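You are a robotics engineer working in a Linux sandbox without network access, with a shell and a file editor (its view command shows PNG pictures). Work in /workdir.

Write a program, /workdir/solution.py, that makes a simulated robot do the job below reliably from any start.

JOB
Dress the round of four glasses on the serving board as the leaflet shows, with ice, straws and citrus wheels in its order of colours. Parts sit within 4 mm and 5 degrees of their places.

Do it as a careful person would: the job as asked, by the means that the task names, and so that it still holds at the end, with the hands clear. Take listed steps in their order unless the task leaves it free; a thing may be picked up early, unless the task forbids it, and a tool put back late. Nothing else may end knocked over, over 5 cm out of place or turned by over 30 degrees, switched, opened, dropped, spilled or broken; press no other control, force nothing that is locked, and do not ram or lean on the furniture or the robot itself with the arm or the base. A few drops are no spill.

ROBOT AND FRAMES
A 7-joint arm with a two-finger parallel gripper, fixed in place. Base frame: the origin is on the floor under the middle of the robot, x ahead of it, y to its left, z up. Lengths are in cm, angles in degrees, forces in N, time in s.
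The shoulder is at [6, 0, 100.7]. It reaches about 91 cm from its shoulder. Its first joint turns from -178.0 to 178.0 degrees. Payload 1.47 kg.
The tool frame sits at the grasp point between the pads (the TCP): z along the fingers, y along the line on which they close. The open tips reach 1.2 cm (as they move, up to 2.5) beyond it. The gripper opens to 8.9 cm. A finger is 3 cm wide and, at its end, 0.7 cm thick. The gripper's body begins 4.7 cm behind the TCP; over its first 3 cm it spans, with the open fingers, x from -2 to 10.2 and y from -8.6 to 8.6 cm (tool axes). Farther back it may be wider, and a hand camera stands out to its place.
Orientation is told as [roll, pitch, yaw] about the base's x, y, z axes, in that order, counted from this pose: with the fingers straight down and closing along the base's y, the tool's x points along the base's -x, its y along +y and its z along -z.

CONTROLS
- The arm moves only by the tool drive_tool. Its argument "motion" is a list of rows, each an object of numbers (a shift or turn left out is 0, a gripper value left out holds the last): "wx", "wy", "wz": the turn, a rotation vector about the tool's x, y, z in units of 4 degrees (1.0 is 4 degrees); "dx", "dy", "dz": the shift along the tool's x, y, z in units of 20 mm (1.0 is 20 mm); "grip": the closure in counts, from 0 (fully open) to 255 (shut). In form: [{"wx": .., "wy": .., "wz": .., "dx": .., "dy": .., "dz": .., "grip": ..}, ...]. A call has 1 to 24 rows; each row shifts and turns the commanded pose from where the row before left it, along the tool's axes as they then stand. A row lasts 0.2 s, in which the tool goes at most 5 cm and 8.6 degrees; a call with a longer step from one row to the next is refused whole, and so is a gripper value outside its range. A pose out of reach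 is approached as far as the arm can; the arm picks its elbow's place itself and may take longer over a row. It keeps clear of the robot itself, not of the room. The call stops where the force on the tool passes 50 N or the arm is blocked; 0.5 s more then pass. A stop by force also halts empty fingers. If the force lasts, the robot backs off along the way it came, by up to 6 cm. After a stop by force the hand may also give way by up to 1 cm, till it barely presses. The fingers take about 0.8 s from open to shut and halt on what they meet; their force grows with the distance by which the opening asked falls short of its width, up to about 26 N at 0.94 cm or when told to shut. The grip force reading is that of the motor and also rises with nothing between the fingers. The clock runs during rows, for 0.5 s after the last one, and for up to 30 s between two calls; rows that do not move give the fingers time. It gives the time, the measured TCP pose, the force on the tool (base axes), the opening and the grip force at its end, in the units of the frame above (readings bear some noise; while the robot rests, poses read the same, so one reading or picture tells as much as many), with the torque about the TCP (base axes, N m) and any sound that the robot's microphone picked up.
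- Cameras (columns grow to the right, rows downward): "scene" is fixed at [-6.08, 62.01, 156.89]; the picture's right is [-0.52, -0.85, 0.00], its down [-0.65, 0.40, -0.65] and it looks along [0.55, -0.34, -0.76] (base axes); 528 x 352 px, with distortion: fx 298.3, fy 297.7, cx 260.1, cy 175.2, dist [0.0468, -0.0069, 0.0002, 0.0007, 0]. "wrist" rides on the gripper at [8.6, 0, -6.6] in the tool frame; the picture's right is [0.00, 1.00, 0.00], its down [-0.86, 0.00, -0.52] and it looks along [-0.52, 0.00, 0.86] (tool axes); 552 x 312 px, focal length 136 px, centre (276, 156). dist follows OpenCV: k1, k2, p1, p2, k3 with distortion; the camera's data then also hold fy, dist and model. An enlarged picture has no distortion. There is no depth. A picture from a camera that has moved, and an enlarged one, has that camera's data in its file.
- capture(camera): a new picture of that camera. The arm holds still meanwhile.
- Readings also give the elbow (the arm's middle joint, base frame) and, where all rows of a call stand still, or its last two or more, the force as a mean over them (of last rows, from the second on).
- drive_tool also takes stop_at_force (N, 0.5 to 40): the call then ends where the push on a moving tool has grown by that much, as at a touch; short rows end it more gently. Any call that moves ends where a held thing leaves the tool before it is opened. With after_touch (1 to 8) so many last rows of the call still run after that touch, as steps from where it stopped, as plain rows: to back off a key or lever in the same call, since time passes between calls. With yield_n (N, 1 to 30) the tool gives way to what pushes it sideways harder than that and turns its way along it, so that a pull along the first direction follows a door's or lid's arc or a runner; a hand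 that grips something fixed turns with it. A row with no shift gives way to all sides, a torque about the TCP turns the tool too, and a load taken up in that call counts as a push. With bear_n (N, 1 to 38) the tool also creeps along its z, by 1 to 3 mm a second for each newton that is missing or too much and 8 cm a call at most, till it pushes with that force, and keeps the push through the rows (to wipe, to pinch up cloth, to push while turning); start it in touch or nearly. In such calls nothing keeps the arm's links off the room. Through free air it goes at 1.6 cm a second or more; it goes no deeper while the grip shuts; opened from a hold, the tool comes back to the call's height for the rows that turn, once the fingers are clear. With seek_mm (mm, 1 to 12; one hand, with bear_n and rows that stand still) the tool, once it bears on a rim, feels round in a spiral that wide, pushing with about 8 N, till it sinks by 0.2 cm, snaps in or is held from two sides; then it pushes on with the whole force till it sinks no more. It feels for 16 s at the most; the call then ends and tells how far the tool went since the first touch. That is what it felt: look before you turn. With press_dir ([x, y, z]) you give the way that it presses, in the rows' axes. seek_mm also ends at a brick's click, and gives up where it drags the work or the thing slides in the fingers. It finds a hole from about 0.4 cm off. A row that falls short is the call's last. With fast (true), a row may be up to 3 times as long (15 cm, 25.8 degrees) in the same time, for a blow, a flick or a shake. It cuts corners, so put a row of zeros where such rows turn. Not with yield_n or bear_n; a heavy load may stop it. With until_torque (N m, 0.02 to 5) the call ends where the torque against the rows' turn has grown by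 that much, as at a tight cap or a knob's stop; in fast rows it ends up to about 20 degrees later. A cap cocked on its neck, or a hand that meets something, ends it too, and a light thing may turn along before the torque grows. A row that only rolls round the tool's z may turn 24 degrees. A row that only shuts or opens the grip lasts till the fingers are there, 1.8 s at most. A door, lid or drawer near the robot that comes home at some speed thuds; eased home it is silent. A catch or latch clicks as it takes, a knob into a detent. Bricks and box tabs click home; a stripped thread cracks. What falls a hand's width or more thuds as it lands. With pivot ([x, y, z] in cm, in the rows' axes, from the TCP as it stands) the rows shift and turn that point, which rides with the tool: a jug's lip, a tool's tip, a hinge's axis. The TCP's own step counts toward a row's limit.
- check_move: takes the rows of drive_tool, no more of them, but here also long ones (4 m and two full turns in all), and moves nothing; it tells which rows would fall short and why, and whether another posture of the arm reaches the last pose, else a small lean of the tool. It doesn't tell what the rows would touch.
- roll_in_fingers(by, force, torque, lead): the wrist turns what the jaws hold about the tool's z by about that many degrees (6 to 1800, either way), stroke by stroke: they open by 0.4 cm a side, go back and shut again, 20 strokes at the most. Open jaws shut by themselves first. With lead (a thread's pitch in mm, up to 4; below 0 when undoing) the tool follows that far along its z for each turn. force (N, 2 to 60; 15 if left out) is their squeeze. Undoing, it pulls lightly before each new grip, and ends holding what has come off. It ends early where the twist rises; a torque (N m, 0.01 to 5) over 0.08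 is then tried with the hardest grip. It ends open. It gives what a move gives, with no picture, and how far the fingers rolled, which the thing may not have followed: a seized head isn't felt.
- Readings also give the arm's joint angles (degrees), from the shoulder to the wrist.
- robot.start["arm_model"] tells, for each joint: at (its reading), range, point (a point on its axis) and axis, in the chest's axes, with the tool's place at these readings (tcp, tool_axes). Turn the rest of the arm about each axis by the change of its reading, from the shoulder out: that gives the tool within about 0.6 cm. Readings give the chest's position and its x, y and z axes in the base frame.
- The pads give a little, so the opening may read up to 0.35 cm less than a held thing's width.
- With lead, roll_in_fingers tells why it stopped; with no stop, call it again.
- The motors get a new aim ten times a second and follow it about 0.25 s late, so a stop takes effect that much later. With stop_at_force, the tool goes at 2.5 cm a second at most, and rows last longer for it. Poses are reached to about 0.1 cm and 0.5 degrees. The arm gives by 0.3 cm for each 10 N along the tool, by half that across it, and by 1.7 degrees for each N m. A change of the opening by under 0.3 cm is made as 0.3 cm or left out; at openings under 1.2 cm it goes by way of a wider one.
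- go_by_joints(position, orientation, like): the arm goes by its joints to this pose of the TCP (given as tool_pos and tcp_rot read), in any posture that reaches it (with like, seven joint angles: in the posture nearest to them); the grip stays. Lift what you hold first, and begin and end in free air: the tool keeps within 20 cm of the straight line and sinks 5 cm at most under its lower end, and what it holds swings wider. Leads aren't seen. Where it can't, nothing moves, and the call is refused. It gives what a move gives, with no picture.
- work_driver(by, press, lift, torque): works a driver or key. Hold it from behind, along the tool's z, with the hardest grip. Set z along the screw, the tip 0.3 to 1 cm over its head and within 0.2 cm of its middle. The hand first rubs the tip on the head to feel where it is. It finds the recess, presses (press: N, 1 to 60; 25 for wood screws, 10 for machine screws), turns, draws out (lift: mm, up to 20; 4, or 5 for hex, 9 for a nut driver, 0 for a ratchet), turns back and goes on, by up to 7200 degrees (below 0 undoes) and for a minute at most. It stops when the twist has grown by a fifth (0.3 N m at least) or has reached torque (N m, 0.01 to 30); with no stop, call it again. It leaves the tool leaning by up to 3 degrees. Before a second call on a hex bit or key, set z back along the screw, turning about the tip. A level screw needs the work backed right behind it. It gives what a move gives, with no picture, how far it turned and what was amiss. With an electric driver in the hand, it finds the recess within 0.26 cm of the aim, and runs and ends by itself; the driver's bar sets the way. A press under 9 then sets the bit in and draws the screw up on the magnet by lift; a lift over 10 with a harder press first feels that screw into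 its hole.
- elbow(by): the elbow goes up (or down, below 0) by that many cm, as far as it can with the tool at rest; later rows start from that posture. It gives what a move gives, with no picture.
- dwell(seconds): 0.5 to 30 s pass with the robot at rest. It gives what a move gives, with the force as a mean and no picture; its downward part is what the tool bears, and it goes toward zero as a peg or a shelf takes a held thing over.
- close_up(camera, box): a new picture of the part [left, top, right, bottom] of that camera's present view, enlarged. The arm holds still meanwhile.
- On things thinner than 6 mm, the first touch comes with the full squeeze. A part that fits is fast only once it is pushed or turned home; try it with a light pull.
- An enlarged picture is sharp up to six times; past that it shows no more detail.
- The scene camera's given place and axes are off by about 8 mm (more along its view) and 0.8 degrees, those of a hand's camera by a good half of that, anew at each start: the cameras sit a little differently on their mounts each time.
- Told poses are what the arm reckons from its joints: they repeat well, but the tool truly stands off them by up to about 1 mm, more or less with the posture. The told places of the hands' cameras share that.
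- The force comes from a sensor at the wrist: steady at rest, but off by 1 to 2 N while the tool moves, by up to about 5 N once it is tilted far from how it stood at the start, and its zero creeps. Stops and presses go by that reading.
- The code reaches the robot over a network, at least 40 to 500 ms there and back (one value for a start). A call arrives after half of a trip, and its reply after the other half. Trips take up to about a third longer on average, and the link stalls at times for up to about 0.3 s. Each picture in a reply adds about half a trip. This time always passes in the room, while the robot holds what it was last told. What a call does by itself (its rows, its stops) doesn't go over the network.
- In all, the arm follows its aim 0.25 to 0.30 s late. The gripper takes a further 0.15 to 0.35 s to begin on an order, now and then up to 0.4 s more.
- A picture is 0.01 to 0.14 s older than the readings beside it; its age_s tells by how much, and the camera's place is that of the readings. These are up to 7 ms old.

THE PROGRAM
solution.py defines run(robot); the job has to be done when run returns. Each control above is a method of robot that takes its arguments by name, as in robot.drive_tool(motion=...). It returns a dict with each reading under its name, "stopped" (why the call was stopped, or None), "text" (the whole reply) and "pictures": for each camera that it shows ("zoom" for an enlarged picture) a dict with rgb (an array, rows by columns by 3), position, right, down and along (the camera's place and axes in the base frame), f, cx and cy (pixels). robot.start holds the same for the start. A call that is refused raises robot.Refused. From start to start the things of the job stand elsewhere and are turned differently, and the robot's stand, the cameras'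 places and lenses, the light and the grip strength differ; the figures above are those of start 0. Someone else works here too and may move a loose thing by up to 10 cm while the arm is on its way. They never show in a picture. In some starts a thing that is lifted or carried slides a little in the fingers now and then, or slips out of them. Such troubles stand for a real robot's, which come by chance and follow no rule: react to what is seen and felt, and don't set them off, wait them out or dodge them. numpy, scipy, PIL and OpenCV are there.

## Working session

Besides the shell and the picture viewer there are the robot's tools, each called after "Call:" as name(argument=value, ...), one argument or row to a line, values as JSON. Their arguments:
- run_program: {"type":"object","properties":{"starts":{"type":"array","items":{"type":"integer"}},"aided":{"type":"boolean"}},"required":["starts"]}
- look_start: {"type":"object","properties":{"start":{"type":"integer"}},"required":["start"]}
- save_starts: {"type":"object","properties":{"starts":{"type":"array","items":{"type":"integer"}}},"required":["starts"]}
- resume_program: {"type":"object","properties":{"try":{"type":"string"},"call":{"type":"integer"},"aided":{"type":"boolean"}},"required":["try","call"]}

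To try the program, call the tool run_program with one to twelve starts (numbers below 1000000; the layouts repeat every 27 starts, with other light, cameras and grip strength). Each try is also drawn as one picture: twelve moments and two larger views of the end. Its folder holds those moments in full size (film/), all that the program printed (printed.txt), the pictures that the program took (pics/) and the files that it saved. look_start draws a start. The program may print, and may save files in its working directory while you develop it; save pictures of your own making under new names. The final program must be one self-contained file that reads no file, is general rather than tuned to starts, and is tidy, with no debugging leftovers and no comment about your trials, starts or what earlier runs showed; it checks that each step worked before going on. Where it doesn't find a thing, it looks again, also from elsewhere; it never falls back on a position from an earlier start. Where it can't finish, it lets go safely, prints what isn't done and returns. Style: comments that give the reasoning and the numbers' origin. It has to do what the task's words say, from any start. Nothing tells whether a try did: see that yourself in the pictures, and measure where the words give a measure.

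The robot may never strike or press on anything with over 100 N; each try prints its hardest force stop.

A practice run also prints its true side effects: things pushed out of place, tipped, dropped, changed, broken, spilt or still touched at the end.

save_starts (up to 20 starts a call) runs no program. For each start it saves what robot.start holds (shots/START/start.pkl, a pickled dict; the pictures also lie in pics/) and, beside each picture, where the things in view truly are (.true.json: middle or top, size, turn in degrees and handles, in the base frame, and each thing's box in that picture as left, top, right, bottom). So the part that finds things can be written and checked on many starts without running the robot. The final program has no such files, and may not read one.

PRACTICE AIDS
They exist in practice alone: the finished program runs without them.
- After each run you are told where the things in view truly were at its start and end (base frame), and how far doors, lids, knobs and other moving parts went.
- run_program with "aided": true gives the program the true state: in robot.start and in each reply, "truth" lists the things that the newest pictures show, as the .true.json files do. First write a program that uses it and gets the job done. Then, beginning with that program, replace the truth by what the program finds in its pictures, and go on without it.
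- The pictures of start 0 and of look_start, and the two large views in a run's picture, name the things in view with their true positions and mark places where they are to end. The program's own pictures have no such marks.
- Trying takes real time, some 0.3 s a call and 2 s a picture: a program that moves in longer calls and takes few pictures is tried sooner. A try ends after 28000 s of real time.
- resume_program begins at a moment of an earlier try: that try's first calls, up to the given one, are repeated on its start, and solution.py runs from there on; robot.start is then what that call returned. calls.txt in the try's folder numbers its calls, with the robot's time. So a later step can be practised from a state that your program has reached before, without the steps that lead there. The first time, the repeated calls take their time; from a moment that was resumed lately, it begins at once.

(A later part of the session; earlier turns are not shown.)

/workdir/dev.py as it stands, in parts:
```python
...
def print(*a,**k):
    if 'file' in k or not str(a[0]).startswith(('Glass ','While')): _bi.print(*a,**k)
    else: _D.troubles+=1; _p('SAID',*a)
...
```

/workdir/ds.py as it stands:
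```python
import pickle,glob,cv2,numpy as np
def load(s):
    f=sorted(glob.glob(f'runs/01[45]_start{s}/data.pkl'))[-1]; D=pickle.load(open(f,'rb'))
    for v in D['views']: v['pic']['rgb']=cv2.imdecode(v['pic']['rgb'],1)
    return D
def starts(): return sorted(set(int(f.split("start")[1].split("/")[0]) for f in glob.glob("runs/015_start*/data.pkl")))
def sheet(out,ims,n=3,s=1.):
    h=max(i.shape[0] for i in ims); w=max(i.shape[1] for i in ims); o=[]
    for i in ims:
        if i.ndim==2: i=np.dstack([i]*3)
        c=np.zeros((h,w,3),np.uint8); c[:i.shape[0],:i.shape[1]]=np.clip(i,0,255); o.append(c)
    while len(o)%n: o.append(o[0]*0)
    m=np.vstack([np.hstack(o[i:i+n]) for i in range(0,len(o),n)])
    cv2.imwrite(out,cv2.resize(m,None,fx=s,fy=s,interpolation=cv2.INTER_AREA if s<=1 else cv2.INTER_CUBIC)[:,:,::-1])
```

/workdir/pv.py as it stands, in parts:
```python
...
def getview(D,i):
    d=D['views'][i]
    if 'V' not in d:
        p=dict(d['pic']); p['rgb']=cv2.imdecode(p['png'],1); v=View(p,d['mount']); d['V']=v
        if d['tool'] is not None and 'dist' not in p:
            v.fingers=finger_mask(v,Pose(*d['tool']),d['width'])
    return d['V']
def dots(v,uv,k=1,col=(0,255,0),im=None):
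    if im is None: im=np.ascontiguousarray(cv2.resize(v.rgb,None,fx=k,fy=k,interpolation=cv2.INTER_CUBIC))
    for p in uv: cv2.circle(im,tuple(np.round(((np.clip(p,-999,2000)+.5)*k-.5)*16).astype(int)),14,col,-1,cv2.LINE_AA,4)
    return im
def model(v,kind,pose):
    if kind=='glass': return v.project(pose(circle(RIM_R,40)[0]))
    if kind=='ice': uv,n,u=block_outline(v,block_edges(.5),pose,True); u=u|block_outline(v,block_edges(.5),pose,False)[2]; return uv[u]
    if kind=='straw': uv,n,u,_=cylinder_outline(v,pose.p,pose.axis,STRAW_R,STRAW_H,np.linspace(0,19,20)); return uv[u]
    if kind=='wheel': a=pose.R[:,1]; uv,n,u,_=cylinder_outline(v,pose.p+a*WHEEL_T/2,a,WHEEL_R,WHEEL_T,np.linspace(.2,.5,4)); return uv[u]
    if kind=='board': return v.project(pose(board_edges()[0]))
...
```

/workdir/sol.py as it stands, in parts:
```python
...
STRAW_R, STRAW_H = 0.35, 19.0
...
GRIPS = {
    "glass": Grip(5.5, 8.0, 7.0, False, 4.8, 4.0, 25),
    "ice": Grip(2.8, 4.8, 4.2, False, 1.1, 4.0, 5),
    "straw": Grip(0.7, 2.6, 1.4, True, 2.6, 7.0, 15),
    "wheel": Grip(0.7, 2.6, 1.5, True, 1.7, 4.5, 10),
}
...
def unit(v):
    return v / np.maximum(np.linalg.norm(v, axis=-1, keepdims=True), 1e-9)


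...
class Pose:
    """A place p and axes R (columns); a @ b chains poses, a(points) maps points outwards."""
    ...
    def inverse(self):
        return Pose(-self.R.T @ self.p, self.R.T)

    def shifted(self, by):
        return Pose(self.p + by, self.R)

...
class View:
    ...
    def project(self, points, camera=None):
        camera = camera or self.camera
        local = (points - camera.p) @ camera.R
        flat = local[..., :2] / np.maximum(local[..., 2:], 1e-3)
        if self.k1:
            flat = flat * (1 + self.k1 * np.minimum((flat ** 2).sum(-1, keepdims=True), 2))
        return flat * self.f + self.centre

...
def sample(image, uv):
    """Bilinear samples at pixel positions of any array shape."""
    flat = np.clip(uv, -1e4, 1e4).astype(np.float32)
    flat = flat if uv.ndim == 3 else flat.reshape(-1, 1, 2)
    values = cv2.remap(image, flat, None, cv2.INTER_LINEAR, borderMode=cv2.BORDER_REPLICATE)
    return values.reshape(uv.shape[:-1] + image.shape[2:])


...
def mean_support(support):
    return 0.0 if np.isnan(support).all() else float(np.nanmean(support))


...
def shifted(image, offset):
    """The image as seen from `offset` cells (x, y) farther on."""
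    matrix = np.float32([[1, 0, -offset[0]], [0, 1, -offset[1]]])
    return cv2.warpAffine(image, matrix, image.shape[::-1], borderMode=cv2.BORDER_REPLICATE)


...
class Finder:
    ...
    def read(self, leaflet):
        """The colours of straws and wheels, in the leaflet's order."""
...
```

Call:
run_program(
  starts=[1014,2000,2004,2008,2016,2001],
  aided=true,
)

```text
start 1014: the program ran to its end; ended at 1075 s after 740 calls; force stops 0; side effects: none; picture: runs/040_start1014/film.png
truly, at the start (base frame, cm): serving board middle [47.1, 42.6, 75.1], turned -38.0 degrees; collins glass middle [18.2, 44.9, 81.1], turned -36.0 degrees; long ice block middle [57.8, 49.3, 78.4], turned -119.0 degrees; cocktail straw middle [68.1, 19.2, 84.3], turned 138.0 degrees; lime wheel middle [65.6, 26.9, 78.4], turned -42.0 degrees; collins glass middle [9.1, 58.9, 81.3], turned 17.0 degrees; long ice block middle [23.6, 38.2, 78.4], turned -6.0 degrees; cocktail straw middle [60.1, 10.3, 84.3], turned 138.0 degrees; orange wheel middle [56.2, 16.5, 78.4], turned -42.0 degrees; collins glass middle [26.1, 60.7, 81.3], turned -61.0 degrees; long ice block middle [41.6, 17.8, 78.4], turned -49.0 degrees; cocktail straw middle [72.1, 23.7, 84.3], turned 138.0 degrees; collins glass middle [45.8, 61.2, 80.7], turned 53.0 degrees; long ice block middle [30.9, 29.5, 78.4], turned 22.0 degrees; cocktail straw middle [64.1, 14.8, 84.3], turned 138.0 degrees; lemon wheel middle [60.9, 21.7, 78.4], turned -42.0 degrees
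truly, at the end (base frame, cm): serving board middle [47.1, 42.6, 75.1], turned -38.0 degrees; collins glass middle [37.1, 50.6, 81.9], turned -88.0 degrees; long ice block middle [57.1, 34.6, 80.8], turned 139.0 degrees; cocktail straw middle [38.4, 52.0, 85.9], turned 165.0 degrees; lime wheel middle [39.1, 49.0, 88.1], turned 140.0 degrees; collins glass middle [43.8, 45.3, 81.9], turned -156.0 degrees; long ice block middle [50.5, 39.9, 80.8], turned -129.0 degrees; cocktail straw middle [45.0, 46.9, 85.9], turned -165.0 degrees; orange wheel middle [45.9, 43.7, 88.1], turned 141.0 degrees; collins glass middle [50.5, 40.0, 81.9], turned 156.0 degrees; long ice block middle [43.7, 45.2, 80.8], turned -127.0 degrees; cocktail straw middle [51.7, 41.5, 85.9], turned 168.0 degrees; collins glass middle [57.1, 34.7, 81.9], turned -45.0 degrees; long ice block middle [37.2, 50.4, 80.8], turned -38.0 degrees; cocktail straw middle [58.3, 36.2, 85.9], turned 177.0 degrees; lemon wheel middle [59.1, 33.2, 88.1], turned 143.0 degrees
A picture is left out: the arm fell short of its goal.
The round is dressed.
calls 739 troubles 0 clock 1075 real 1012

start 2000: the program ran to its end; ended at 1272 s after 681 calls; force stops 0; side effects: none; picture: runs/040_start2000/film.png
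truly, at the start (base frame, cm): serving board middle [50.0, -7.5, 75.1], turned -90.0 degrees; collins glass middle [62.1, 37.9, 81.0], turned -44.0 degrees; long ice block middle [60.1, -10.5, 78.4], turned 148.0 degrees; cocktail straw middle [50.0, -38.0, 84.3], turned 91.0 degrees; lime wheel middle [53.9, -31.0, 78.4], turned -89.0 degrees; collins glass middle [28.4, 12.8, 80.7], turned 94.0 degrees; long ice block middle [42.0, 4.7, 78.4], turned 104.0 degrees; cocktail straw middle [38.0, -38.2, 84.3], turned 91.0 degrees; orange wheel middle [39.9, -31.2, 78.4], turned -89.0 degrees; collins glass middle [38.0, 29.4, 81.3], turned -79.0 degrees; long ice block middle [41.0, -20.9, 78.4], turned 72.0 degrees; cocktail straw middle [56.0, -38.0, 84.3], turned 91.0 degrees; collins glass middle [61.3, 22.7, 81.3], turned -57.0 degrees; long ice block middle [46.0, -44.7, 78.4], turned 167.0 degrees; cocktail straw middle [44.0, -38.1, 84.3], turned 91.0 degrees; lemon wheel middle [46.9, -31.1, 78.4], turned -89.0 degrees
truly, at the end (base frame, cm): serving board middle [50.0, -7.5, 75.1], turned -90.0 degrees; collins glass middle [50.1, -20.1, 81.9], turned -154.0 degrees; long ice block middle [49.9, -11.7, 80.8], turned 89.0 degrees; cocktail straw middle [52.1, 5.3, 85.9], turned 144.0 degrees; lime wheel middle [50.1, 2.6, 88.1], turned 90.0 degrees; collins glass middle [50.1, 5.2, 81.9], turned -27.0 degrees; long ice block middle [50.0, 5.2, 80.8], turned 1.0 degrees; cocktail straw middle [52.0, -3.3, 85.9], turned 145.0 degrees; orange wheel middle [50.1, -5.8, 88.1], turned 89.0 degrees; collins glass middle [50.0, -3.2, 81.9], turned 89.0 degrees; long ice block middle [49.9, -3.2, 80.8], turned 90.0 degrees; cocktail straw middle [51.8,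 -11.7, 85.9], turned 144.0 degrees; collins glass middle [50.0, -11.7, 81.9], turned 154.0 degrees; long ice block middle [50.2, -20.2, 80.8], turned 92.0 degrees; cocktail straw middle [52.0, -20.1, 85.9], turned 142.0 degrees; lemon wheel middle [50.1, -22.7, 88.1], turned 91.0 degrees
The round is dressed.
calls 680 troubles 0 clock 1271 real 1141

start 2004: the program ran to its end; ended at 1186 s after 803 calls; force stops 0; side effects: none; picture: runs/040_start2004/film.png
truly, at the start (base frame, cm): serving board middle [47.4, -8.3, 75.1], turned -86.0 degrees; collins glass middle [36.4, 30.9, 81.3], turned -59.0 degrees; long ice block middle [50.2, 15.9, 79.0], turned -44.0 degrees; cocktail straw middle [52.2, -42.9, 84.3], turned 82.0 degrees; lime wheel middle [57.2, -36.5, 78.4], turned -98.0 degrees; collins glass middle [46.5, 28.7, 81.3], turned -138.0 degrees; long ice block middle [59.0, -12.1, 78.4], turned 84.0 degrees; cocktail straw middle [40.3, -41.2, 84.3], turned 82.0 degrees; orange wheel middle [43.3, -34.5, 78.4], turned -98.0 degrees; collins glass middle [60.3, 6.5, 80.7], turned -167.0 degrees; long ice block middle [33.4, -34.2, 78.4], turned 15.0 degrees; cocktail straw middle [58.1, -43.7, 84.3], turned 82.0 degrees; collins glass middle [59.0, 17.3, 81.3], turned 168.0 degrees; long ice block middle [27.4, 15.3, 75.4], turned -109.0 degrees; cocktail straw middle [46.3, -42.0, 84.3], turned 82.0 degrees; lemon wheel middle [50.2, -35.5, 78.4], turned -98.0 degrees
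truly, at the end (base frame, cm): serving board middle [47.4, -8.3, 75.1], turned -86.0 degrees; collins glass middle [46.6, 4.4, 81.9], turned -130.0 degrees; long ice block middle [47.0, -4.0, 80.8], turned -175.0 degrees; cocktail straw middle [48.6, 4.5, 85.9], turned 148.0 degrees; lime wheel middle [46.8, 1.9, 88.1], turned 93.0 degrees; collins glass middle [47.1, -4.1, 81.9], turned 46.0 degrees; long ice block middle [47.6, -12.5, 80.8], turned 4.0 degrees; cocktail straw middle [48.9, -4.0, 85.9], turned 131.0 degrees; orange wheel middle [47.3, -6.6, 88.1], turned 94.0 degrees; collins glass middle [47.7, -12.5, 81.9], turned 152.0 degrees; long ice block middle [46.2, 4.4, 80.8], turned -177.0 degrees; cocktail straw middle [49.7, -12.3, 85.9], turned 112.0 degrees; collins glass middle [48.4, -21.1, 81.9], turned 112.0 degrees; long ice block middle [48.3, -21.0, 80.8], turned 4.0 degrees; cocktail straw middle [50.4, -20.9, 85.9], turned -164.0 degrees; lemon wheel middle [48.6, -23.6, 88.1], turned 95.0 degrees
The round is dressed.
calls 802 troubles 0 clock 1185 real 1151

start 2008: the program ran to its end; ended at 820 s after 596 calls; force stops 0; side effects: none; picture: runs/040_start2008/film.png
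truly, at the start (base frame, cm): serving board middle [54.8, 30.0, 75.1], turned -45.0 degrees; collins glass middle [33.7, 58.8, 81.3], turned -93.0 degrees; long ice block middle [20.3, 38.0, 79.0], turned 142.0 degrees; cocktail straw middle [77.6, 9.2, 84.3], turned 136.0 degrees; lime wheel middle [75.4, 16.9, 78.4], turned -44.0 degrees; collins glass middle [24.6, 53.2, 81.3], turned -72.0 degrees; long ice block middle [58.7, 15.0, 78.4], turned -152.0 degrees; cocktail straw middle [69.2, 0.6, 84.3], turned 136.0 degrees; orange wheel middle [65.6, 6.9, 78.4], turned -44.0 degrees; collins glass middle [54.2, 44.5, 80.7], turned -171.0 degrees; long ice block middle [42.8, 29.2, 78.4], turned -16.0 degrees; cocktail straw middle [81.8, 13.5, 84.3], turned 136.0 degrees; collins glass middle [16.3, 46.1, 81.3], turned 62.0 degrees; long ice block middle [45.0, 9.3, 78.4], turned 149.0 degrees; cocktail straw middle [73.4, 4.9, 84.3], turned 136.0 degrees; lemon wheel middle [70.5, 11.9, 78.4], turned -44.0 degrees
truly, at the end (base frame, cm): serving board middle [54.8, 30.0, 75.1], turned -45.0 degrees; collins glass middle [57.8, 27.0, 81.9], turned 116.0 degrees; long ice block middle [51.7, 33.0, 80.8], turned 44.0 degrees; cocktail straw middle [47.2, 40.5, 85.9], turned 178.0 degrees; lime wheel middle [47.5, 37.3, 88.1], turned 135.0 degrees; collins glass middle [51.7, 33.1, 81.9], turned 123.0 degrees; long ice block middle [63.7, 21.0, 80.8], turned 135.0 degrees; cocktail straw middle [53.0, 34.5, 85.9], turned -171.0 degrees; orange wheel middle [53.5, 31.2, 88.1], turned 135.0 degrees; collins glass middle [63.8, 21.0, 81.9], turned 69.0 degrees; long ice block middle [57.7, 27.0, 80.8], turned -135.0 degrees; cocktail straw middle [59.0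, 28.4, 85.9], turned -157.0 degrees; collins glass middle [45.7, 39.2, 81.9], turned -118.0 degrees; long ice block middle [45.7, 39.0, 80.8], turned 136.0 degrees; cocktail straw middle [65.1, 22.5, 85.9], turned 168.0 degrees; lemon wheel middle [65.6, 19.1, 88.1], turned 135.0 degrees
The round is dressed.
calls 596 troubles 2 clock 820 real 794

start 2016: the program ran to its end; ended at 1184 s after 855 calls; force stops 0; side effects: none; picture: runs/040_start2016/film.png
truly, at the start (base frame, cm): serving board middle [50.0, -12.5, 75.1], turned -90.0 degrees; collins glass middle [28.5, 11.5, 80.7], turned -48.0 degrees; long ice block middle [28.3, -35.9, 78.4], turned -23.0 degrees; cocktail straw middle [52.8, -46.8, 84.3], turned 106.0 degrees; lime wheel middle [54.7, -39.0, 78.4], turned -74.0 degrees; collins glass middle [43.9, 19.2, 81.3], turned 57.0 degrees; long ice block middle [41.6, -15.8, 78.4], turned -62.0 degrees; cocktail straw middle [41.2, -50.1, 84.3], turned 106.0 degrees; orange wheel middle [41.2, -42.8, 78.4], turned -74.0 degrees; collins glass middle [62.7, 3.3, 80.7], turned -42.0 degrees; long ice block middle [57.9, -11.9, 78.4], turned 64.0 degrees; cocktail straw middle [58.5, -45.2, 84.3], turned 106.0 degrees; collins glass middle [55.5, 19.6, 81.3], turned 38.0 degrees; long ice block middle [25.6, 0.8, 78.4], turned 168.0 degrees; cocktail straw middle [47.0, -48.4, 84.3], turned 106.0 degrees; lemon wheel middle [48.0, -40.9, 78.4], turned -74.0 degrees
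truly, at the end (base frame, cm): serving board middle [50.0, -12.5, 75.1], turned -90.0 degrees; collins glass middle [50.1, 0.3, 81.9], turned -167.0 degrees; long ice block middle [49.9, -16.7, 80.8], turned -90.0 degrees; cocktail straw middle [52.0, 0.4, 85.9], turned 149.0 degrees; lime wheel middle [49.9, -2.3, 88.1], turned 87.0 degrees; collins glass middle [50.0, -8.2, 81.9], turned -122.0 degrees; long ice block middle [50.1, -8.3, 80.8], turned -90.0 degrees; cocktail straw middle [51.9, -8.1, 85.9], turned 147.0 degrees; orange wheel middle [50.0, -10.8, 88.1], turned 91.0 degrees; collins glass middle [50.0, -25.3, 81.9], turned -88.0 degrees; long ice block middle [49.9, -25.3, 80.8], turned 0.0 degrees; cocktail straw middle [51.9, -16.8, 85.9], turned 168.0 degrees; collins glass middle [50.1, -16.6, 81.9], turned -21.0 degrees; long ice block middle [49.6, 0.3, 80.8], turned 91.0 degrees; cocktail straw middle [51.9, -25.3, 85.9], turned 172.0 degrees; lemon wheel middle [50.0, -27.8, 88.1], turned 90.0 degrees
The round is dressed.
calls 855 troubles 1 clock 1184 real 1167

start 2001: the program ran to its end; ended at 1072 s after 653 calls; force stops 0; side effects: none; picture: runs/040_start2001/film.png
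truly, at the start (base frame, cm): serving board middle [41.0, 38.2, 75.1], turned -47.0 degrees; collins glass middle [24.3, 55.7, 81.3], turned 170.0 degrees; long ice block middle [32.2, 33.0, 78.4], turned 110.0 degrees; cocktail straw middle [70.3, 16.8, 84.3], turned 140.0 degrees; lime wheel middle [67.5, 24.3, 78.4], turned -40.0 degrees; collins glass middle [15.5, 63.8, 81.3], turned -63.0 degrees; long ice block middle [9.8, 40.4, 75.4], turned 43.0 degrees; cocktail straw middle [62.6, 7.6, 84.3], turned 140.0 degrees; orange wheel middle [58.5, 13.6, 78.4], turned -40.0 degrees; collins glass middle [8.4, 54.2, 81.3], turned -7.0 degrees; long ice block middle [51.2, 1.8, 78.4], turned -11.0 degrees; cocktail straw middle [74.2, 21.4, 84.3], turned 140.0 degrees; collins glass middle [28.3, 67.4, 81.3], turned 11.0 degrees; long ice block middle [47.8, 46.7, 78.4], turned -152.0 degrees; cocktail straw middle [66.5, 12.2, 84.3], turned 140.0 degrees; lemon wheel middle [63.0, 19.0, 78.4], turned -40.0 degrees
truly, at the end (base frame, cm): serving board middle [41.0, 38.2, 75.1], turned -47.0 degrees; collins glass middle [38.0, 41.3, 81.9], turned 4.0 degrees; long ice block middle [32.3, 47.5, 80.8], turned -47.0 degrees; cocktail straw middle [33.7, 48.8, 85.9], turned 157.0 degrees; lime wheel middle [34.2, 45.6, 88.1], turned 133.0 degrees; collins glass middle [43.9, 35.2, 81.9], turned -154.0 degrees; long ice block middle [49.8, 28.8, 80.8], turned 134.0 degrees; cocktail straw middle [39.5, 42.6, 85.9], turned 180.0 degrees; orange wheel middle [39.8, 39.5, 88.1], turned 134.0 degrees; collins glass middle [32.4, 47.5, 81.9], turned -171.0 degrees; long ice block middle [38.1, 41.2, 80.8], turned -45.0 degrees; cocktail straw middle [45.3, 36.5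, 85.9], turned 164.0 degrees; collins glass middle [49.7, 28.9, 81.9], turned -112.0 degrees; long ice block middle [43.9, 35.1, 80.8], turned 133.0 degrees; cocktail straw middle [51.3, 30.3, 85.9], turned 166.0 degrees; lemon wheel middle [51.5, 27.1, 88.1], turned 133.0 degrees
The round is dressed.
calls 653 troubles 0 clock 1071 real 996
```

```bash
cd /workdir && python ev.py 040; grep -hE "SAID" runs/040*/log.txt; for s in 2004 2016; do echo == $s; grep -E "RIGHT|WRONG|SAID" runs/040_start$s/log.txt | grep -E " 0 |Glass 1" | cut -c1-120; done
```

```text
040_start1014 ok  glass 0.17 0.11 0.07 0.09 | ice 0.07 0.11 0.06 0.21 yaw 3 | straw 0.15 0.15 0.05 0.10 | wheel 0.15 0.13 0.11 yaw 2
040_start2000 ok  glass 0.19 0.12 0.07 0.07 | ice 0.05 0.11 0.05 0.30 yaw 2 | straw 0.16 0.07 0.16 0.16 | wheel 0.11 0.11 0.18 yaw 1
040_start2001 ok  glass 0.11 0.12 0.11 0.06 | ice 0.08 0.18 0.08 0.11 yaw 2 | straw 0.06 0.05 0.08 0.20 | wheel 0.12 0.12 0.13 yaw 1
040_start2004 ok  glass 0.10 0.06 0.06 0.15 | ice 0.07 0.05 0.21 0.11 yaw 1 | straw 0.15 0.17 0.12 0.17 | wheel 0.13 0.06 0.13 yaw 1
040_start2008 ok  glass 0.05 0.14 0.05 0.21 | ice 0.07 0.10 0.08 0.06 yaw 1 | straw 0.11 0.21 0.19 0.17 | wheel 0.17 0.14 0.07 yaw 0
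040_start2016 ok  glass 0.12 0.07 0.07 0.19 | ice 0.05 0.21 0.05 0.30 yaw 1 | straw 0.16 0.16 0.07 0.07 | wheel 0.11 0.05 0.05 yaw 3
[404 p113 561s] SAID Glass 3: the glass is not where it was.
[414 p117 572s] SAID Glass 3: the glass is not where it was.
[310 p91 436s] SAID Glass 4: the glass has shifted in its recess.
== 2004
[85 p28 120s]  RIGHT glass 0 0.04 0.09 0.06 yaw -4.0 tilt 0.0
[213 p63 316s]  WRONG ice 0 -0.08 -0.18 0.09 yaw 5.0 tilt 0.0
[224 p65 332s]  RIGHT ice 0 -0.06 -0.08 0.13 yaw 1.2 tilt 0.0
[391 p104 576s]  WRONG straw 0 -2.82 -1.38 -0.24 yaw -3.6 tilt 10.4
[422 p110 622s]  WRONG straw 0 -0.30 -0.51 0.05 yaw -4.0 tilt 1.1
[458 p116 678s]  WRONG straw 0 0.35 0.48 -0.08 yaw -4.0 tilt 3.2
[487 p122 724s]  WRONG straw 0 -0.07 0.40 -0.07 yaw 0.0 tilt 2.7
[532 p128 792s]  RIGHT straw 0 0.00 -0.19 -0.12 yaw -4.0 tilt 0.6
[733 p171 1088s]  RIGHT wheel 0 -0.02 -0.04 0.07 yaw -1.4 tilt 0.2
[788 p187 1168s]  RIGHT wheel 0 -0.04 -0.05 0.02 yaw -1.2 tilt 0.0
[788 p187 1168s]  RIGHT straw 0 0.05 -0.02 -0.13 yaw -4.0 tilt 0.1
== 2016
[75 p28 104s]  WRONG glass 0 0.11 -0.05 0.11 yaw 0.2 tilt 0.0
[87 p30 124s]  RIGHT glass 0 0.03 -0.02 0.09 yaw 0.2 tilt 0.0
[199 p64 277s]  WRONG ice 0 -0.19 0.19 0.06 yaw -34.8 tilt 0.0
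[210 p66 299s]  WRONG ice 0 -0.17 0.11 -0.01 yaw -5.2 tilt 0.0
[221 p68 314s]  RIGHT ice 0 0.01 -0.04 0.05 yaw 0.0 tilt 0.0
[389 p109 550s]  WRONG straw 0 0.38 -0.49 0.03 yaw 0.2 tilt 1.7
[421 p115 595s]  WRONG straw 0 -0.41 -0.24 -0.07 yaw -0.0 tilt 1.1
[457 p121 645s]  RIGHT straw 0 -0.05 -0.30 -0.14 yaw -0.0 tilt 0.3
[663 p164 932s]  RIGHT wheel 0 -0.03 -0.05 0.10 yaw 0.2 tilt 0.2
[719 p180 1013s]  WRONG straw 0 -0.08 -0.35 -0.03 yaw 0.2 tilt 0.3
[719 p180 1013s]  RIGHT wheel 0 -0.04 -0.04 0.07 yaw 0.3 tilt 0.0
[735 p188 1029s]  WRONG straw 0 -0.08 -0.33 -0.07 yaw 0.0 tilt 0.4
[769 p194 1076s]  WRONG straw 0 0.10 -0.35 -0.02 yaw 0.2 tilt 0.4
[801 p200 1121s]  WRONG straw 0 0.26 0.27 0.02 yaw 0.2 tilt 2.3
[837 p206 1169s]  RIGHT straw 0 -0.12 -0.12 -0.09 yaw 0.0 tilt 0.3
[841 p208 1171s]  RIGHT straw 0 -0.13 -0.12 -0.07 yaw -0.0 tilt 0.3
[841 p208 1171s]  RIGHT wheel 0 -0.09 -0.20 0.01 yaw -2.9 tilt 0.7
```

```bash
cd /workdir && cat > t40.py <<'E'
# when does accepted ice move?  (truth time series in board frame)
import pickle,glob,sys,re,numpy as np
tot=[]
for r in sorted(sum([glob.glob(f'runs/{a}*/data.pkl') for a in sys.argv[1:]],[])):
    D=pickle.load(open(r,'rb')); log=open(r.replace('data.pkl','log.txt')).read().splitlines()
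    ctx={}
    for c in D['cases']:
        for v in c['views']: ctx[v]=c['kind']+':'+c['ctx']
    b=[t for t in D['start']['truth'] if 'board' in t['name']][0]; a=np.radians(b['yaw']); R=np.array([[np.cos(a),-np.sin(a)],[np.sin(a),np.cos(a)]])
    for i in range(4):
        n0=[int(re.match(r'\[(\d+)',l).group(1)) for l in log if f'RIGHT ice {i}' in l]
        if not n0: continue
        ser=[]
        for k,v in enumerate(D['views']):
            if v['n']<n0[-1]: continue
            for t in v['truth']:
                if 'ice b' in t['name']:
                    q=(np.array(t['centre'][:2])-b['centre'][:2])@R-[i*8.5-12.75,0]
                    if np.hypot(*q)<1.5: ser.append((k,v['n'],q,(t['yaw']-b['yaw']+45)%90-45))
        if not ser: continue
        d=ser[-1][2]-ser[0][2]; puts=sum(f'== straw {i}' in l for l in log)
        tot.append((*d,ser[-1][3]-ser[0][3],puts,*ser[0][2],*ser[-1][2]))
        if np.hypot(*d)>.16 or abs(ser[-1][3]-ser[0][3])>2:
            print(r.split('/')[1],i,'puts',puts,end=': '); last=None
            for k,n,q,y in ser:
                if last is None or np.hypot(*(q-last[0]))>.11 or abs(y-last[1])>1: print(f'[{n} {ctx.get(k)}] {q[0]:.2f} {q[1]:.2f} {y:.0f}',end='; '); last=(q,y)
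            print()
t=np.array(tot); print(len(t))
for m,name in((t[:,3]<=1,'one put'),(t[:,3]>1,'more')): print(name,m.sum(),'mean',t[m].mean(0).round(2),'sd',t[m].std(0).round(2))
E
python t40.py 034 035 036 037 038 039 040
```

```text
039_start1061 3 puts 3: [304 ice:ice_is_right] 0.02 -0.03 0; [528 wheel:wheel_is_right] 0.22 -0.06 0; 
040_start2004 0 puts 5: [224 ice:ice_is_right] -0.08 -0.00 2; [389 straw:straw_is_right] -0.10 -0.30 -1; 
040_start2016 0 puts 7: [221 ice:ice_is_right] 0.05 0.00 0; [799 straw:straw_is_right] -0.05 -0.40 1; 
92
one put 72 mean [ 0.02  0.   -0.04  1.    0.   -0.05  0.03 -0.04] sd [0.04 0.02 0.2  0.   0.09 0.11 0.08 0.11]
more 20 mean [ 0.05 -0.04 -0.15  3.05  0.01 -0.07  0.05 -0.11] sd [0.07 0.11 0.73 1.32 0.08 0.06 0.1  0.11]
```

```bash
cd /workdir && awk -F'[][ ]' '$2>=352 && $2<=460' runs/040_start2004/log.txt | cut -c1-165 | grep -v "fit glass"; echo; awk -F'[][ ]' '$2>=769 && $2<=802' runs/040_start2016/log.txt | cut -c1-165
```

```text
[354 p94 524s] == ice 3
[358 p96 528s]    fit ice ice_is_right [96, 97] sup 0.81 0.75 mv 0.02 0.01 0.11 rot 0.0 0.0 -1.6 err -0.01 -0.08 0.07 tilt 0.0/180 yaw -0.6
[358 p96 528s]  RIGHT ice 3 -0.05 -0.06 0.11 yaw -0.6 tilt 0.0
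[358 p96 528s] == straw 0
[362 p98 532s]    fit straw measure [98, 99] sup 0.94 0.82 mv 0.04 0.02 0.16 rot 0.7 0.2 -0.0 err -0.02 -0.10 -0.17 tilt 0.1/0
[362 p98 532s]  choose green straw polar -43 63 94 -7 15 cost 0.00
[365 p99 536s]    fit straw pick [100] sup 0.98 mv -0.11 0.05 0.00 rot 0.1 -0.0 0.0 err -0.12 -0.05 -0.17 tilt 0.0/0
[369 p99 543s]  picked w 0.68 F 2.2
[372 p99 549s]  carried polar 6 42 111 -2 15
[373 p100 549s]    fit straw regard [101] sup 1.00 mv -0.00 -0.02 -0.00 rot -0.1 -0.1 -0.0 err -0.09 -0.07 -0.20 tilt 0.4/0
[376 p101 554s]   meets False 0.2 -0.2 0.0 sq 2.2
[379 p101 559s]  lower rest -0.16 F 0.1 -0.3 -0.1
[380 p102 559s]    fit straw regard [103] sup 0.85 mv 0.00 0.02 0.00 rot -0.0 -0.6 -0.0 err -0.67 0.02 -0.11 tilt 3.9/0
[382 p102 562s]   meets False 0.0 -0.1 -0.1 sq 1.4
[383 p102 564s]   meets False -0.1 -0.1 0.2 sq 1.2
[384 p102 568s]   meets False -0.2 -0.2 0.0 sq 1.7
[391 p104 576s]    fit straw straw_is_right [104, 105] sup 0.98 0.67 mv -2.82 -1.38 -0.24 rot -3.4 -10.9 85.7 err -0.02 -0.11 -0.03 tilt 10.4/10
[391 p104 576s]  WRONG straw 0 -2.82 -1.38 -0.24 yaw -3.6 tilt 10.4
[391 p104 576s]  choose green straw polar 10 41 95 -10 15 cost 0.01
[394 p105 579s]    fit straw pick [106] sup 0.87 mv -0.00 0.00 -0.00 rot 0.3 0.0 0.0 err 0.03 -0.06 -0.04 tilt 10.1/10
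[400 p105 591s]  picked w 0.68 F 1.4
[400 p105 591s] == straw 0
[403 p105 594s]  carried polar 6 43 112 -2 10
[404 p106 594s]    fit straw regard [107] sup 1.00 mv -0.18 0.02 -0.01 rot -0.4 -0.8 -0.0 err -0.11 -0.06 0.01 tilt 1.0/0
[407 p107 599s]   meets False 0.3 -0.1 0.3 sq 1.5
[410 p107 604s]  lower rest -0.13 F 0.3 0.0 0.1
[411 p108 604s]    fit straw regard [109] sup 1.00 mv 0.00 0.01 -0.00 rot 0.1 0.2 0.0 err -0.17 -0.07 -0.04 tilt 0.6/0
[413 p108 607s]   meets False 0.2 -0.1 -0.2 sq 1.5
[414 p108 608s]   meets False 0.2 -0.2 0.0 sq 1.0
[415 p108 613s]   meets False 0.0 -0.2 0.2 sq 1.2
[422 p110 622s]    fit straw straw_is_right [110, 111] sup 1.00 0.94 mv -0.30 -0.51 0.05 rot -0.4 -1.1 86.0 err -0.03 -0.07 0.01 tilt 1.1/1
[422 p110 622s]  WRONG straw 0 -0.30 -0.51 0.05 yaw -4.0 tilt 1.1
[422 p110 622s]  choose green straw polar 6 42 96 -7 11 cost 0.00
[425 p111 627s]    fit straw pick [112] sup 1.00 mv 0.16 0.01 -0.00 rot -0.1 0.0 0.0 err 0.09 -0.02 0.01 tilt 1.2/1
[437 p111 647s]  picked w 0.68 F 1.7
[437 p111 647s] == straw 0
[439 p111 649s]  carried polar 6 43 111 -2 10
[440 p112 649s]    fit straw regard [113] sup 1.00 mv 0.00 0.02 0.00 rot 0.2 1.1 0.0 err -0.37 -0.05 -0.60 tilt 1.3/2
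[443 p113 654s]   meets False 0.0 0.0 -0.1 sq 2.2
[446 p113 660s]  lower rest -0.75 F 0.1 0.0 0.2
[447 p114 660s]    fit straw regard [115] sup 0.98 mv 0.00 0.02 -0.00 rot 0.0 -0.5 -0.0 err -0.56 0.04 -0.04 tilt 1.7/1
[449 p114 663s]   meets False -0.1 0.1 -0.1 sq 2.4
[450 p114 665s]   meets False 0.0 0.0 0.2 sq 2.0
[451 p114 669s]   meets False -0.5 -0.1 0.3 sq 2.4
[458 p116 678s]    fit straw straw_is_right [116, 117] sup 0.94 0.90 mv 0.35 0.48 -0.08 rot -2.1 2.9 86.0 err -0.10 0.04 -0.11 tilt 3.2/3
[458 p116 678s]  WRONG straw 0 0.35 0.48 -0.08 yaw -4.0 tilt 3.2
[458 p116 678s]  choose green straw polar 5 43 95 3 7 cost 0.00

[769 p194 1076s]    fit glass find_rim [194, 195] sup 0.88 0.87 mv -0.02 -0.07 -0.02 rot -0.0 0.0 -0.0 err -0.01 -0.11 -0.03 tilt 0.0/0
[769 p194 1076s]    fit straw straw_is_right [194, 195] sup 0.88 0.85 mv 0.09 -0.35 -0.01 rot 0.2 0.3 -0.0 err 0.01 -0.02 -0.15 tilt 0.4/0
[769 p194 1076s]  WRONG straw 0 0.10 -0.35 -0.02 yaw 0.2 tilt 0.4
[769 p194 1076s]  choose green straw polar 0 45 95 7 15 cost 0.00
[772 p195 1080s]    fit straw pick [196] sup 0.82 mv 0.03 0.06 -0.00 rot 0.1 0.0 0.0 err 0.06 0.07 -0.17 tilt 0.5/0
[780 p195 1093s]  picked w 0.68 F 2.2
[780 p195 1093s] == straw 0
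[782 p195 1095s]  carried polar 0 46 111 -0 15
[783 p196 1095s]    fit straw regard [197] sup 0.95 mv -0.00 0.03 -0.00 rot 0.2 -0.1 -0.0 err -0.01 0.06 -0.22 tilt 0.3/0
[784 p197 1095s]    fit glass find_rim [198] sup 0.85 mv 0.02 0.08 -0.00 rot 0.0 -0.0 0.0 err 0.10 0.00 -0.03 tilt 0.0/0
[786 p197 1100s]   meets False -0.5 0.4 0.8 sq 2.0
[789 p197 1104s]  lower rest -0.09 F -0.8 0.0 0.8
[790 p198 1104s]    fit straw regard [199] sup 0.93 mv 0.18 -0.03 -0.01 rot -0.2 0.5 0.0 err -0.36 -0.00 -0.14 tilt 2.4/0
[792 p198 1108s]   meets False -0.6 0.0 0.4 sq 2.1
[793 p198 1109s]   meets False -0.7 0.1 0.5 sq 2.6
[794 p198 1113s]   meets False -1.0 0.2 0.5 sq 2.4
[801 p200 1121s]    fit glass find_rim [200, 201] sup 0.88 0.88 mv -0.04 -0.06 0.04 rot 0.0 0.0 0.0 err 0.08 -0.04 0.01 tilt 0.0/0
[801 p200 1121s]    fit straw straw_is_right [200, 201] sup 0.88 0.92 mv 0.26 0.27 0.02 rot -1.0 2.4 90.2 err 0.04 0.04 -0.12 tilt 2.3/3
[801 p200 1121s]  WRONG straw 0 0.26 0.27 0.02 yaw 0.2 tilt 2.3
[801 p200 1121s]  choose green straw polar 0 46 95 -7 13 cost 0.00
```

```bash
cd /workdir && cat t32.py; cat > t41.py <<'E'
from pv import *
import sys,pickle
rows=[]
for r in sorted(sum([glob.glob(f'runs/{a}*/data.pkl') for a in sys.argv[1:]],[])):
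    D=pickle.load(open(r,'rb')); per={}
    for c in D['cases']:
        if c['kind']=='straw' and c['ctx']=='regard': per.setdefault(c['views'][0],[]).append(c)
    prev=None
    for v,cs in sorted(per.items()):
        d=D['views'][v]; T=Pose(*d['tool']); c=cs[0] if mean_support(cs[0]['sup'])>.6 else max(cs,key=lambda c:mean_support(c['sup']))
        O=Pose(*c['out']); foot=O([0,0,-STRAW_H]); mid=O([0,0,-STRAW_H/2])
        t=min([t for t in d['truth'] if 'straw' in t['name']],key=lambda t:np.linalg.norm(t['centre']-mid),default=None)
        if t is None: continue
        row=dict(run=r.split('/')[1],v=v,view={k:x for k,x in d.items() if k!='V'},start=cs[0]['pose'],out=c['out'],true=t,colour=c['a'][0],err=(mid-t['centre'])@O.R,gauged=foot[2]<86,prev=prev and dict(prev,prev=None))
        rows.append(row); prev=row
pickle.dump([r for r in rows if r['gauged']],open('/tmp/gauged.pkl','wb'))
g=[r for r in rows if r['gauged'] and r['prev']]
print(len(g),'before rms',np.sqrt(np.mean([r['prev']['err']**2 for r in g],0)).round(2),'after',np.sqrt(np.mean([r['err']**2 for r in g],0)).round(2))
for r in g:
    if abs(r['err'][0])>.2 or abs(r['prev']['err'][0])>.2: print(r['run'],r['v'],r['colour'],'before',r['prev']['err'].round(2),'after',r['err'].round(2),'tilt %.1f/%d'%(Pose(*r['out']).tilt,r['true']['tilt']))
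E
python t41.py 036 037 038 039 040
```

```text
from m6 import *
import sys
C=load()
def row(c):
    T=Pose(*c['view']['tool']); x=unit(T.R[:,0]*[1,1,0]); A=T@Pose(*c['before']); Bp=Pose(*c['out']); foot=Bp([0,0,-19])
    A=A.shifted(A.axis*(Bp.p[2]-A.p[2]))
    true=2*(np.array(c['true']['centre'])+c['rimerr']*[1,1,0])-foot
    return A,Bp,at_height(true,A.p[2]),x
P=dict(sat=.65,dark=10,w=.6,off=.2,cool=.6)
def end2(view, pose):
    aside = unit(np.cross(pose.p - view.camera.p, pose.axis))
    slides, offsets = np.arange(-1.5, GRIPS["straw"].depth, 0.05), np.linspace(-P['off'], P['off'], 9)
    edges = pose.p + STRAW_R * np.cross(pose.axis, aside) - slides[:, None] * pose.axis
    rgb = cv2.blur(sample(view.rgb, view.project(edges[:, None] + offsets[:, None] * aside)),(2,2))
    like = ((rgb.min(2) < (1-P['sat']) * rgb.max(2)) | (rgb[...,0] < P['cool']*rgb.max(2)) | (rgb.max(2) < P['dark'])).mean(1)
    first = np.argmin(np.cumsum(like - P['w']))
    first = min(first,len(slides)-1)
    return slides[first], edges[first]
def top_by(f,v,pose):
    slide, edge = f(v, pose); sight = unit(edge - v.camera.p) @ pose.R
    return pose([slide * sight[0] / sight[2], 0, 0]) if sight[2]<-.5 else pose.p
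def crop(c,k=3):
    v=view(c); A,Bp,true,x=row(c)
    uv=v.project(A.p[None])[0]; w=45
    l,t=int(uv[0]-w),int(uv[1]-w+20)
    im=cv2.getRectSubPix(v.rgb.astype(np.float32),(2*w,2*w),(float(l+w-.5),float(t+w-.5)))
    im=np.uint8(np.clip((im/255)**0.6*255,0,255)); im=np.ascontiguousarray(cv2.resize(im,None,fx=k,fy=k,interpolation=cv2.INTER_CUBIC))
    for j,(p,col) in enumerate([(A.p,(255,0,0)),(top_by(end2,v,A),(0,255,0)),(true,(255,255,255))]):
        aside=unit(np.cross(p-v.camera.p,A.axis)); e=p+STRAW_R*np.cross(A.axis,aside)
        q=(v.project(np.array([e+aside*(.4+.2*j),e+aside*(.6+.2*j)]))-[l,t]+.5)*k-.5
        cv2.line(im,tuple(np.int32(q[0])),tuple(np.int32(q[1])),col,2)
    cv2.putText(im,'%s %s %.2f t%.2f'%(c['run'],c['colour'][0],(top_by(end2,v,A)-A.p)@x,(true-A.p)@x),(2,12),0,.4,(255,255,0),1)
    return im
if __name__=='__main__':
    V=[view(c) for c in C]; RR=[row(c) for c in C]
    def ev(f): return np.array([(top_by(f,v,A)-true)@x for v,(A,_,true,x) in zip(V,RR)])
    def pr(n,e): m=np.median(e); print(n,'med %.2f sd %.2f mad %.2f >.2: %d >.3: %d'%(m,e.std(),1.48*np.median(abs(e-m)),(abs(e-m)>.2).sum(),(abs(e-m)>.3).sum()))
    pr('A',np.array([(A.p-true)@x for A,_,true,x in RR])); pr('old',ev(straw_end))
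    P0=dict(P)
    for k,vals in dict(cool=[.5,.7],sat=[.6,.7,.75],dark=[6,10,15,20],w=[.4,.5,.6,.7,.8],off=[.1,.15,.25]).items():
        for val in vals: P.update(P0); P[k]=val; pr((k,val),ev(end2))
    P.update(P0); e=ev(end2)
    bad=np.argsort(-np.abs(e-np.median(e)))[:20]
    sheet('v/a.png',[crop(C[i]) for i in bad],5,1)
    Z=np.array([c['true']['centre'][2]-r[1]([0,0,-9.5])[2] for c,r in zip(C,RR)]); print('dz',Z.mean().round(2),Z.std().round(2),np.corrcoef(Z,e)[0,1])
    ok=abs(Z)<1; print(np.polyfit(Z[ok],e[ok],1),np.corrcoef(Z[ok],e[ok])[0,1])
    for i in bad: print(C[i]['run'],C[i]['colour'],'e %.2f dz %.2f'%(e[i],Z[i]),C[i]['rimerr'].round(2),C[i]['result'])
    import collections
    G=collections.defaultdict(list)
    for c,x in zip(C,e): G[c['run']].append(x)
    for k,v in G.items(): print(k,np.round(v,2))
114 before rms [0.12 0.08 0.28] after [0.11 0.08 0.13]
037_start1016 101 green before [-0.22  0.1  -0.15] after [-0.11  0.09 -0.13] tilt 0.8/1
039_start1030 130 green before [-0.23  0.06  0.07] after [-0.08  0.11  0.07] tilt 0.6/0
039_start1030 154 yellow before [-0.21  0.13  0.11] after [-0.14  0.11  0.07] tilt 0.7/0
039_start1030 160 yellow before [-0.36  0.1  -0.71] after [-0.06  0.1   0.07] tilt 1.0/1
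040_start1014 136 blue before [-0.26  0.   -0.8 ] after [ 0.04 -0.02 -0.06] tilt 0.8/1
040_start2000 130 blue before [-0.43  0.02 -1.38] after [ 0.    0.01 -0.5 ] tilt 1.2/2
040_start2000 136 blue before [-0.23  0.03 -1.02] after [ 0.12  0.03 -0.2 ] tilt 0.7/1
040_start2004 103 green before [-0.09 -0.07 -0.2 ] after [-0.67  0.02 -0.07] tilt 3.9/0
040_start2004 115 green before [-0.36 -0.05 -0.61] after [-0.56  0.04 -0.02] tilt 1.7/1
040_start2004 121 green before [-0.1  -0.05 -0.18] after [-0.23 -0.05 -0.04] tilt 1.3/1
040_start2004 157 yellow before [-0.5  -0.02 -1.2 ] after [-0.1  -0.05 -0.14] tilt 1.5/1
040_start2004 163 yellow before [ 0.32 -0.06 -0.08] after [-0.05 -0.07 -0.04] tilt 2.1/3
040_start2008 127 blue before [-0.4   0.12 -0.85] after [-0.01  0.16 -0.04] tilt 1.3/1
040_start2016 199 green before [-0.01  0.06 -0.22] after [-0.45  0.   -0.11] tilt 3.0/0
```

```bash
cd /workdir && cat > t42.py <<'E'
from pv import *
G=pickle.load(open('/tmp/gauged.pkl','rb'))
def vw(r): return getview({'views':[r['view']]},0)
if __name__=='__main__':
    ims=[]
    for r in G:
        if (r['run'][-4:],r['v']) in(('2004',103),('2004',115),('2016',199)):
            for q in r['prev'],r:
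                v=vw(q); P=Pose(*q['out']); im=dots(v,model(v,'straw',P),1); uv=v.project(P.p[None])[0]
                im=cv2.getRectSubPix(im,(160,160),(float(uv[0]),float(uv[1]-30))); ims.append(cv2.resize(np.uint8((im/255)**.6*255),None,fx=2.4,fy=2.4,interpolation=cv2.INTER_CUBIC))
    sheet('v/a.png',ims[0::2]+ims[1::2],3,1)
E
python t42.py
```

```text
(no output)
```

View /workdir/v/a.png

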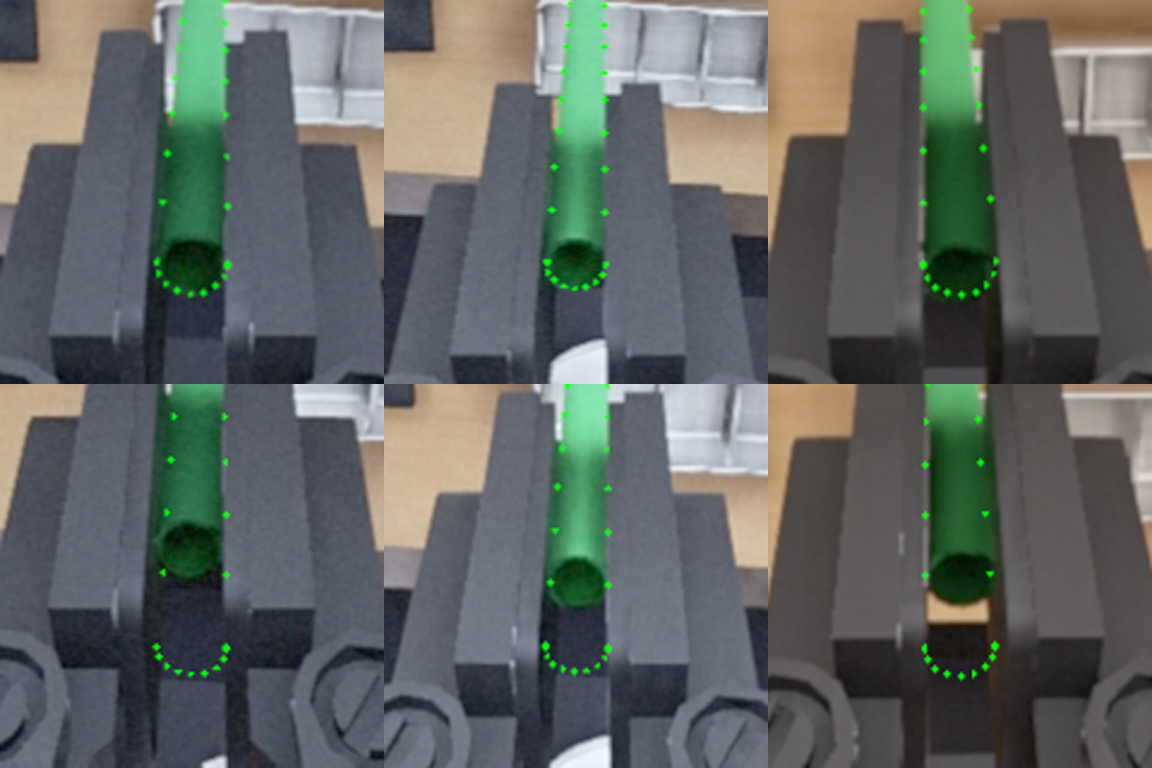

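```bash
cd /workdir && python t41.py 02 03 04 > /tmp/o41.txt 2>&1; head -1 /tmp/o41.txt; cat > t43.py <<'E'
from t42 import *
out=[]
for r in G:
    if not r['prev']: continue
    v=vw(r); T=Pose(*r['view']['tool']); T0=Pose(*r['prev']['view']['tool'])
    A=T@T0.inverse()@Pose(*r['prev']['out']); B=Pose(*r['out']); A=A.shifted(A.axis*(B.p[2]-A.p[2]))
    aside = unit(np.cross(A.p - v.camera.p, A.axis))
    slides, offsets = np.arange(-1.5, GRIPS["straw"].depth, 0.05), np.linspace(-0.2, 0.2, 9)
    edges = A.p + STRAW_R * np.cross(A.axis, aside) - slides[:, None] * A.axis
    rgb = cv2.blur(sample(v.rgb, v.project(edges[:, None] + offsets[:, None] * aside)), (2, 2))
    wide = sample(v.rgb, v.project(edges[:, None] + np.linspace(-.45,.45,19)[:, None] * aside))
    out.append(dict(run=r['run'],v=r['v'],colour=r['colour'],rgb=rgb,wide=wide,sight=(unit(edges[30]-v.camera.p)@A.R)))
    r['view'].pop('V',None)
pickle.dump(out,open('v/ends.pkl','wb')); print(len(out))
for o in out:
    if (o['run'][-4:],o['v']) in(('2004',103),('2016',199)): print(o['run'],' '.join('%d,%d,%d'%tuple(x) for x in o['rgb'][:60:3,4]))
E
python t43.py
```

```text
149 before rms [0.12 0.08 0.26] after [0.11 0.08 0.13]
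149
040_start2004 31,34,45 25,30,40 14,17,26 14,16,26 13,15,25 13,15,24 12,14,21 10,11,17 10,11,17 6,7,11 3,19,6 3,31,8 4,28,6 1,18,4 0,8,1 1,9,1 11,55,25 16,69,33 15,67,34 15,67,33
040_start2016 12,11,13 12,11,12 11,10,11 9,8,9 9,8,8 6,5,5 5,4,4 6,4,4 87,62,36 157,119,74 4,17,1 1,14,2 1,9,1 0,5,0 0,4,0 10,41,14 12,53,18 12,52,17 12,52,17 12,51,16
```

```bash
cd /workdir && cat > t44.py <<'E'
from pv import *
O=pickle.load(open('v/ends.pkl','rb'))
def old(rgb,colour):
    strongest = rgb.max(-1)
    straw = (rgb[..., 2] < 0.3 * strongest) | (rgb[..., 0] < 0.6 * strongest) | (strongest < 10)
    return np.argmin(np.cumsum(straw.mean(1) - 0.65)) + 1
def new(rgb,colour):
    red,green,blue=np.moveaxis(rgb,-1,0)
    straw={'green':np.maximum(red,blue)<0.7*green,'blue':red<0.45*blue}.get(colour,blue<0.3*red)
    return np.argmin(np.cumsum(np.where(straw,0.35,np.where(rgb.max(-1)<10,0,-0.65)).mean(1)-.01)) + 1
ims=[]
for o in sorted(O,key=lambda o:o['colour']):
    a,b=old(o['rgb'],o['colour']),new(o['rgb'],o['colour'])
    im=np.ascontiguousarray(cv2.resize(np.uint8((np.clip(o['wide'][:60],0,255)/255)**.5*255),None,fx=2,fy=4,interpolation=cv2.INTER_LINEAR))
    cv2.line(im,(0,a*4),(8,a*4),(255,0,0),2); cv2.line(im,(30,b*4),(38,b*4),(255,255,255),2); ims.append(im)
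    if abs(a-b)>1: print(o['run'],o['v'],o['colour'],a,b)
sheet('v/a.png',ims,38,1)
E
python t44.py
```

```text
040_start2004 103 green 4 29
040_start2004 109 green 24 30
040_start2004 115 green 21 42
040_start2004 121 green 25 31
040_start2004 127 green 28 30
040_start2016 199 green 10 31
```

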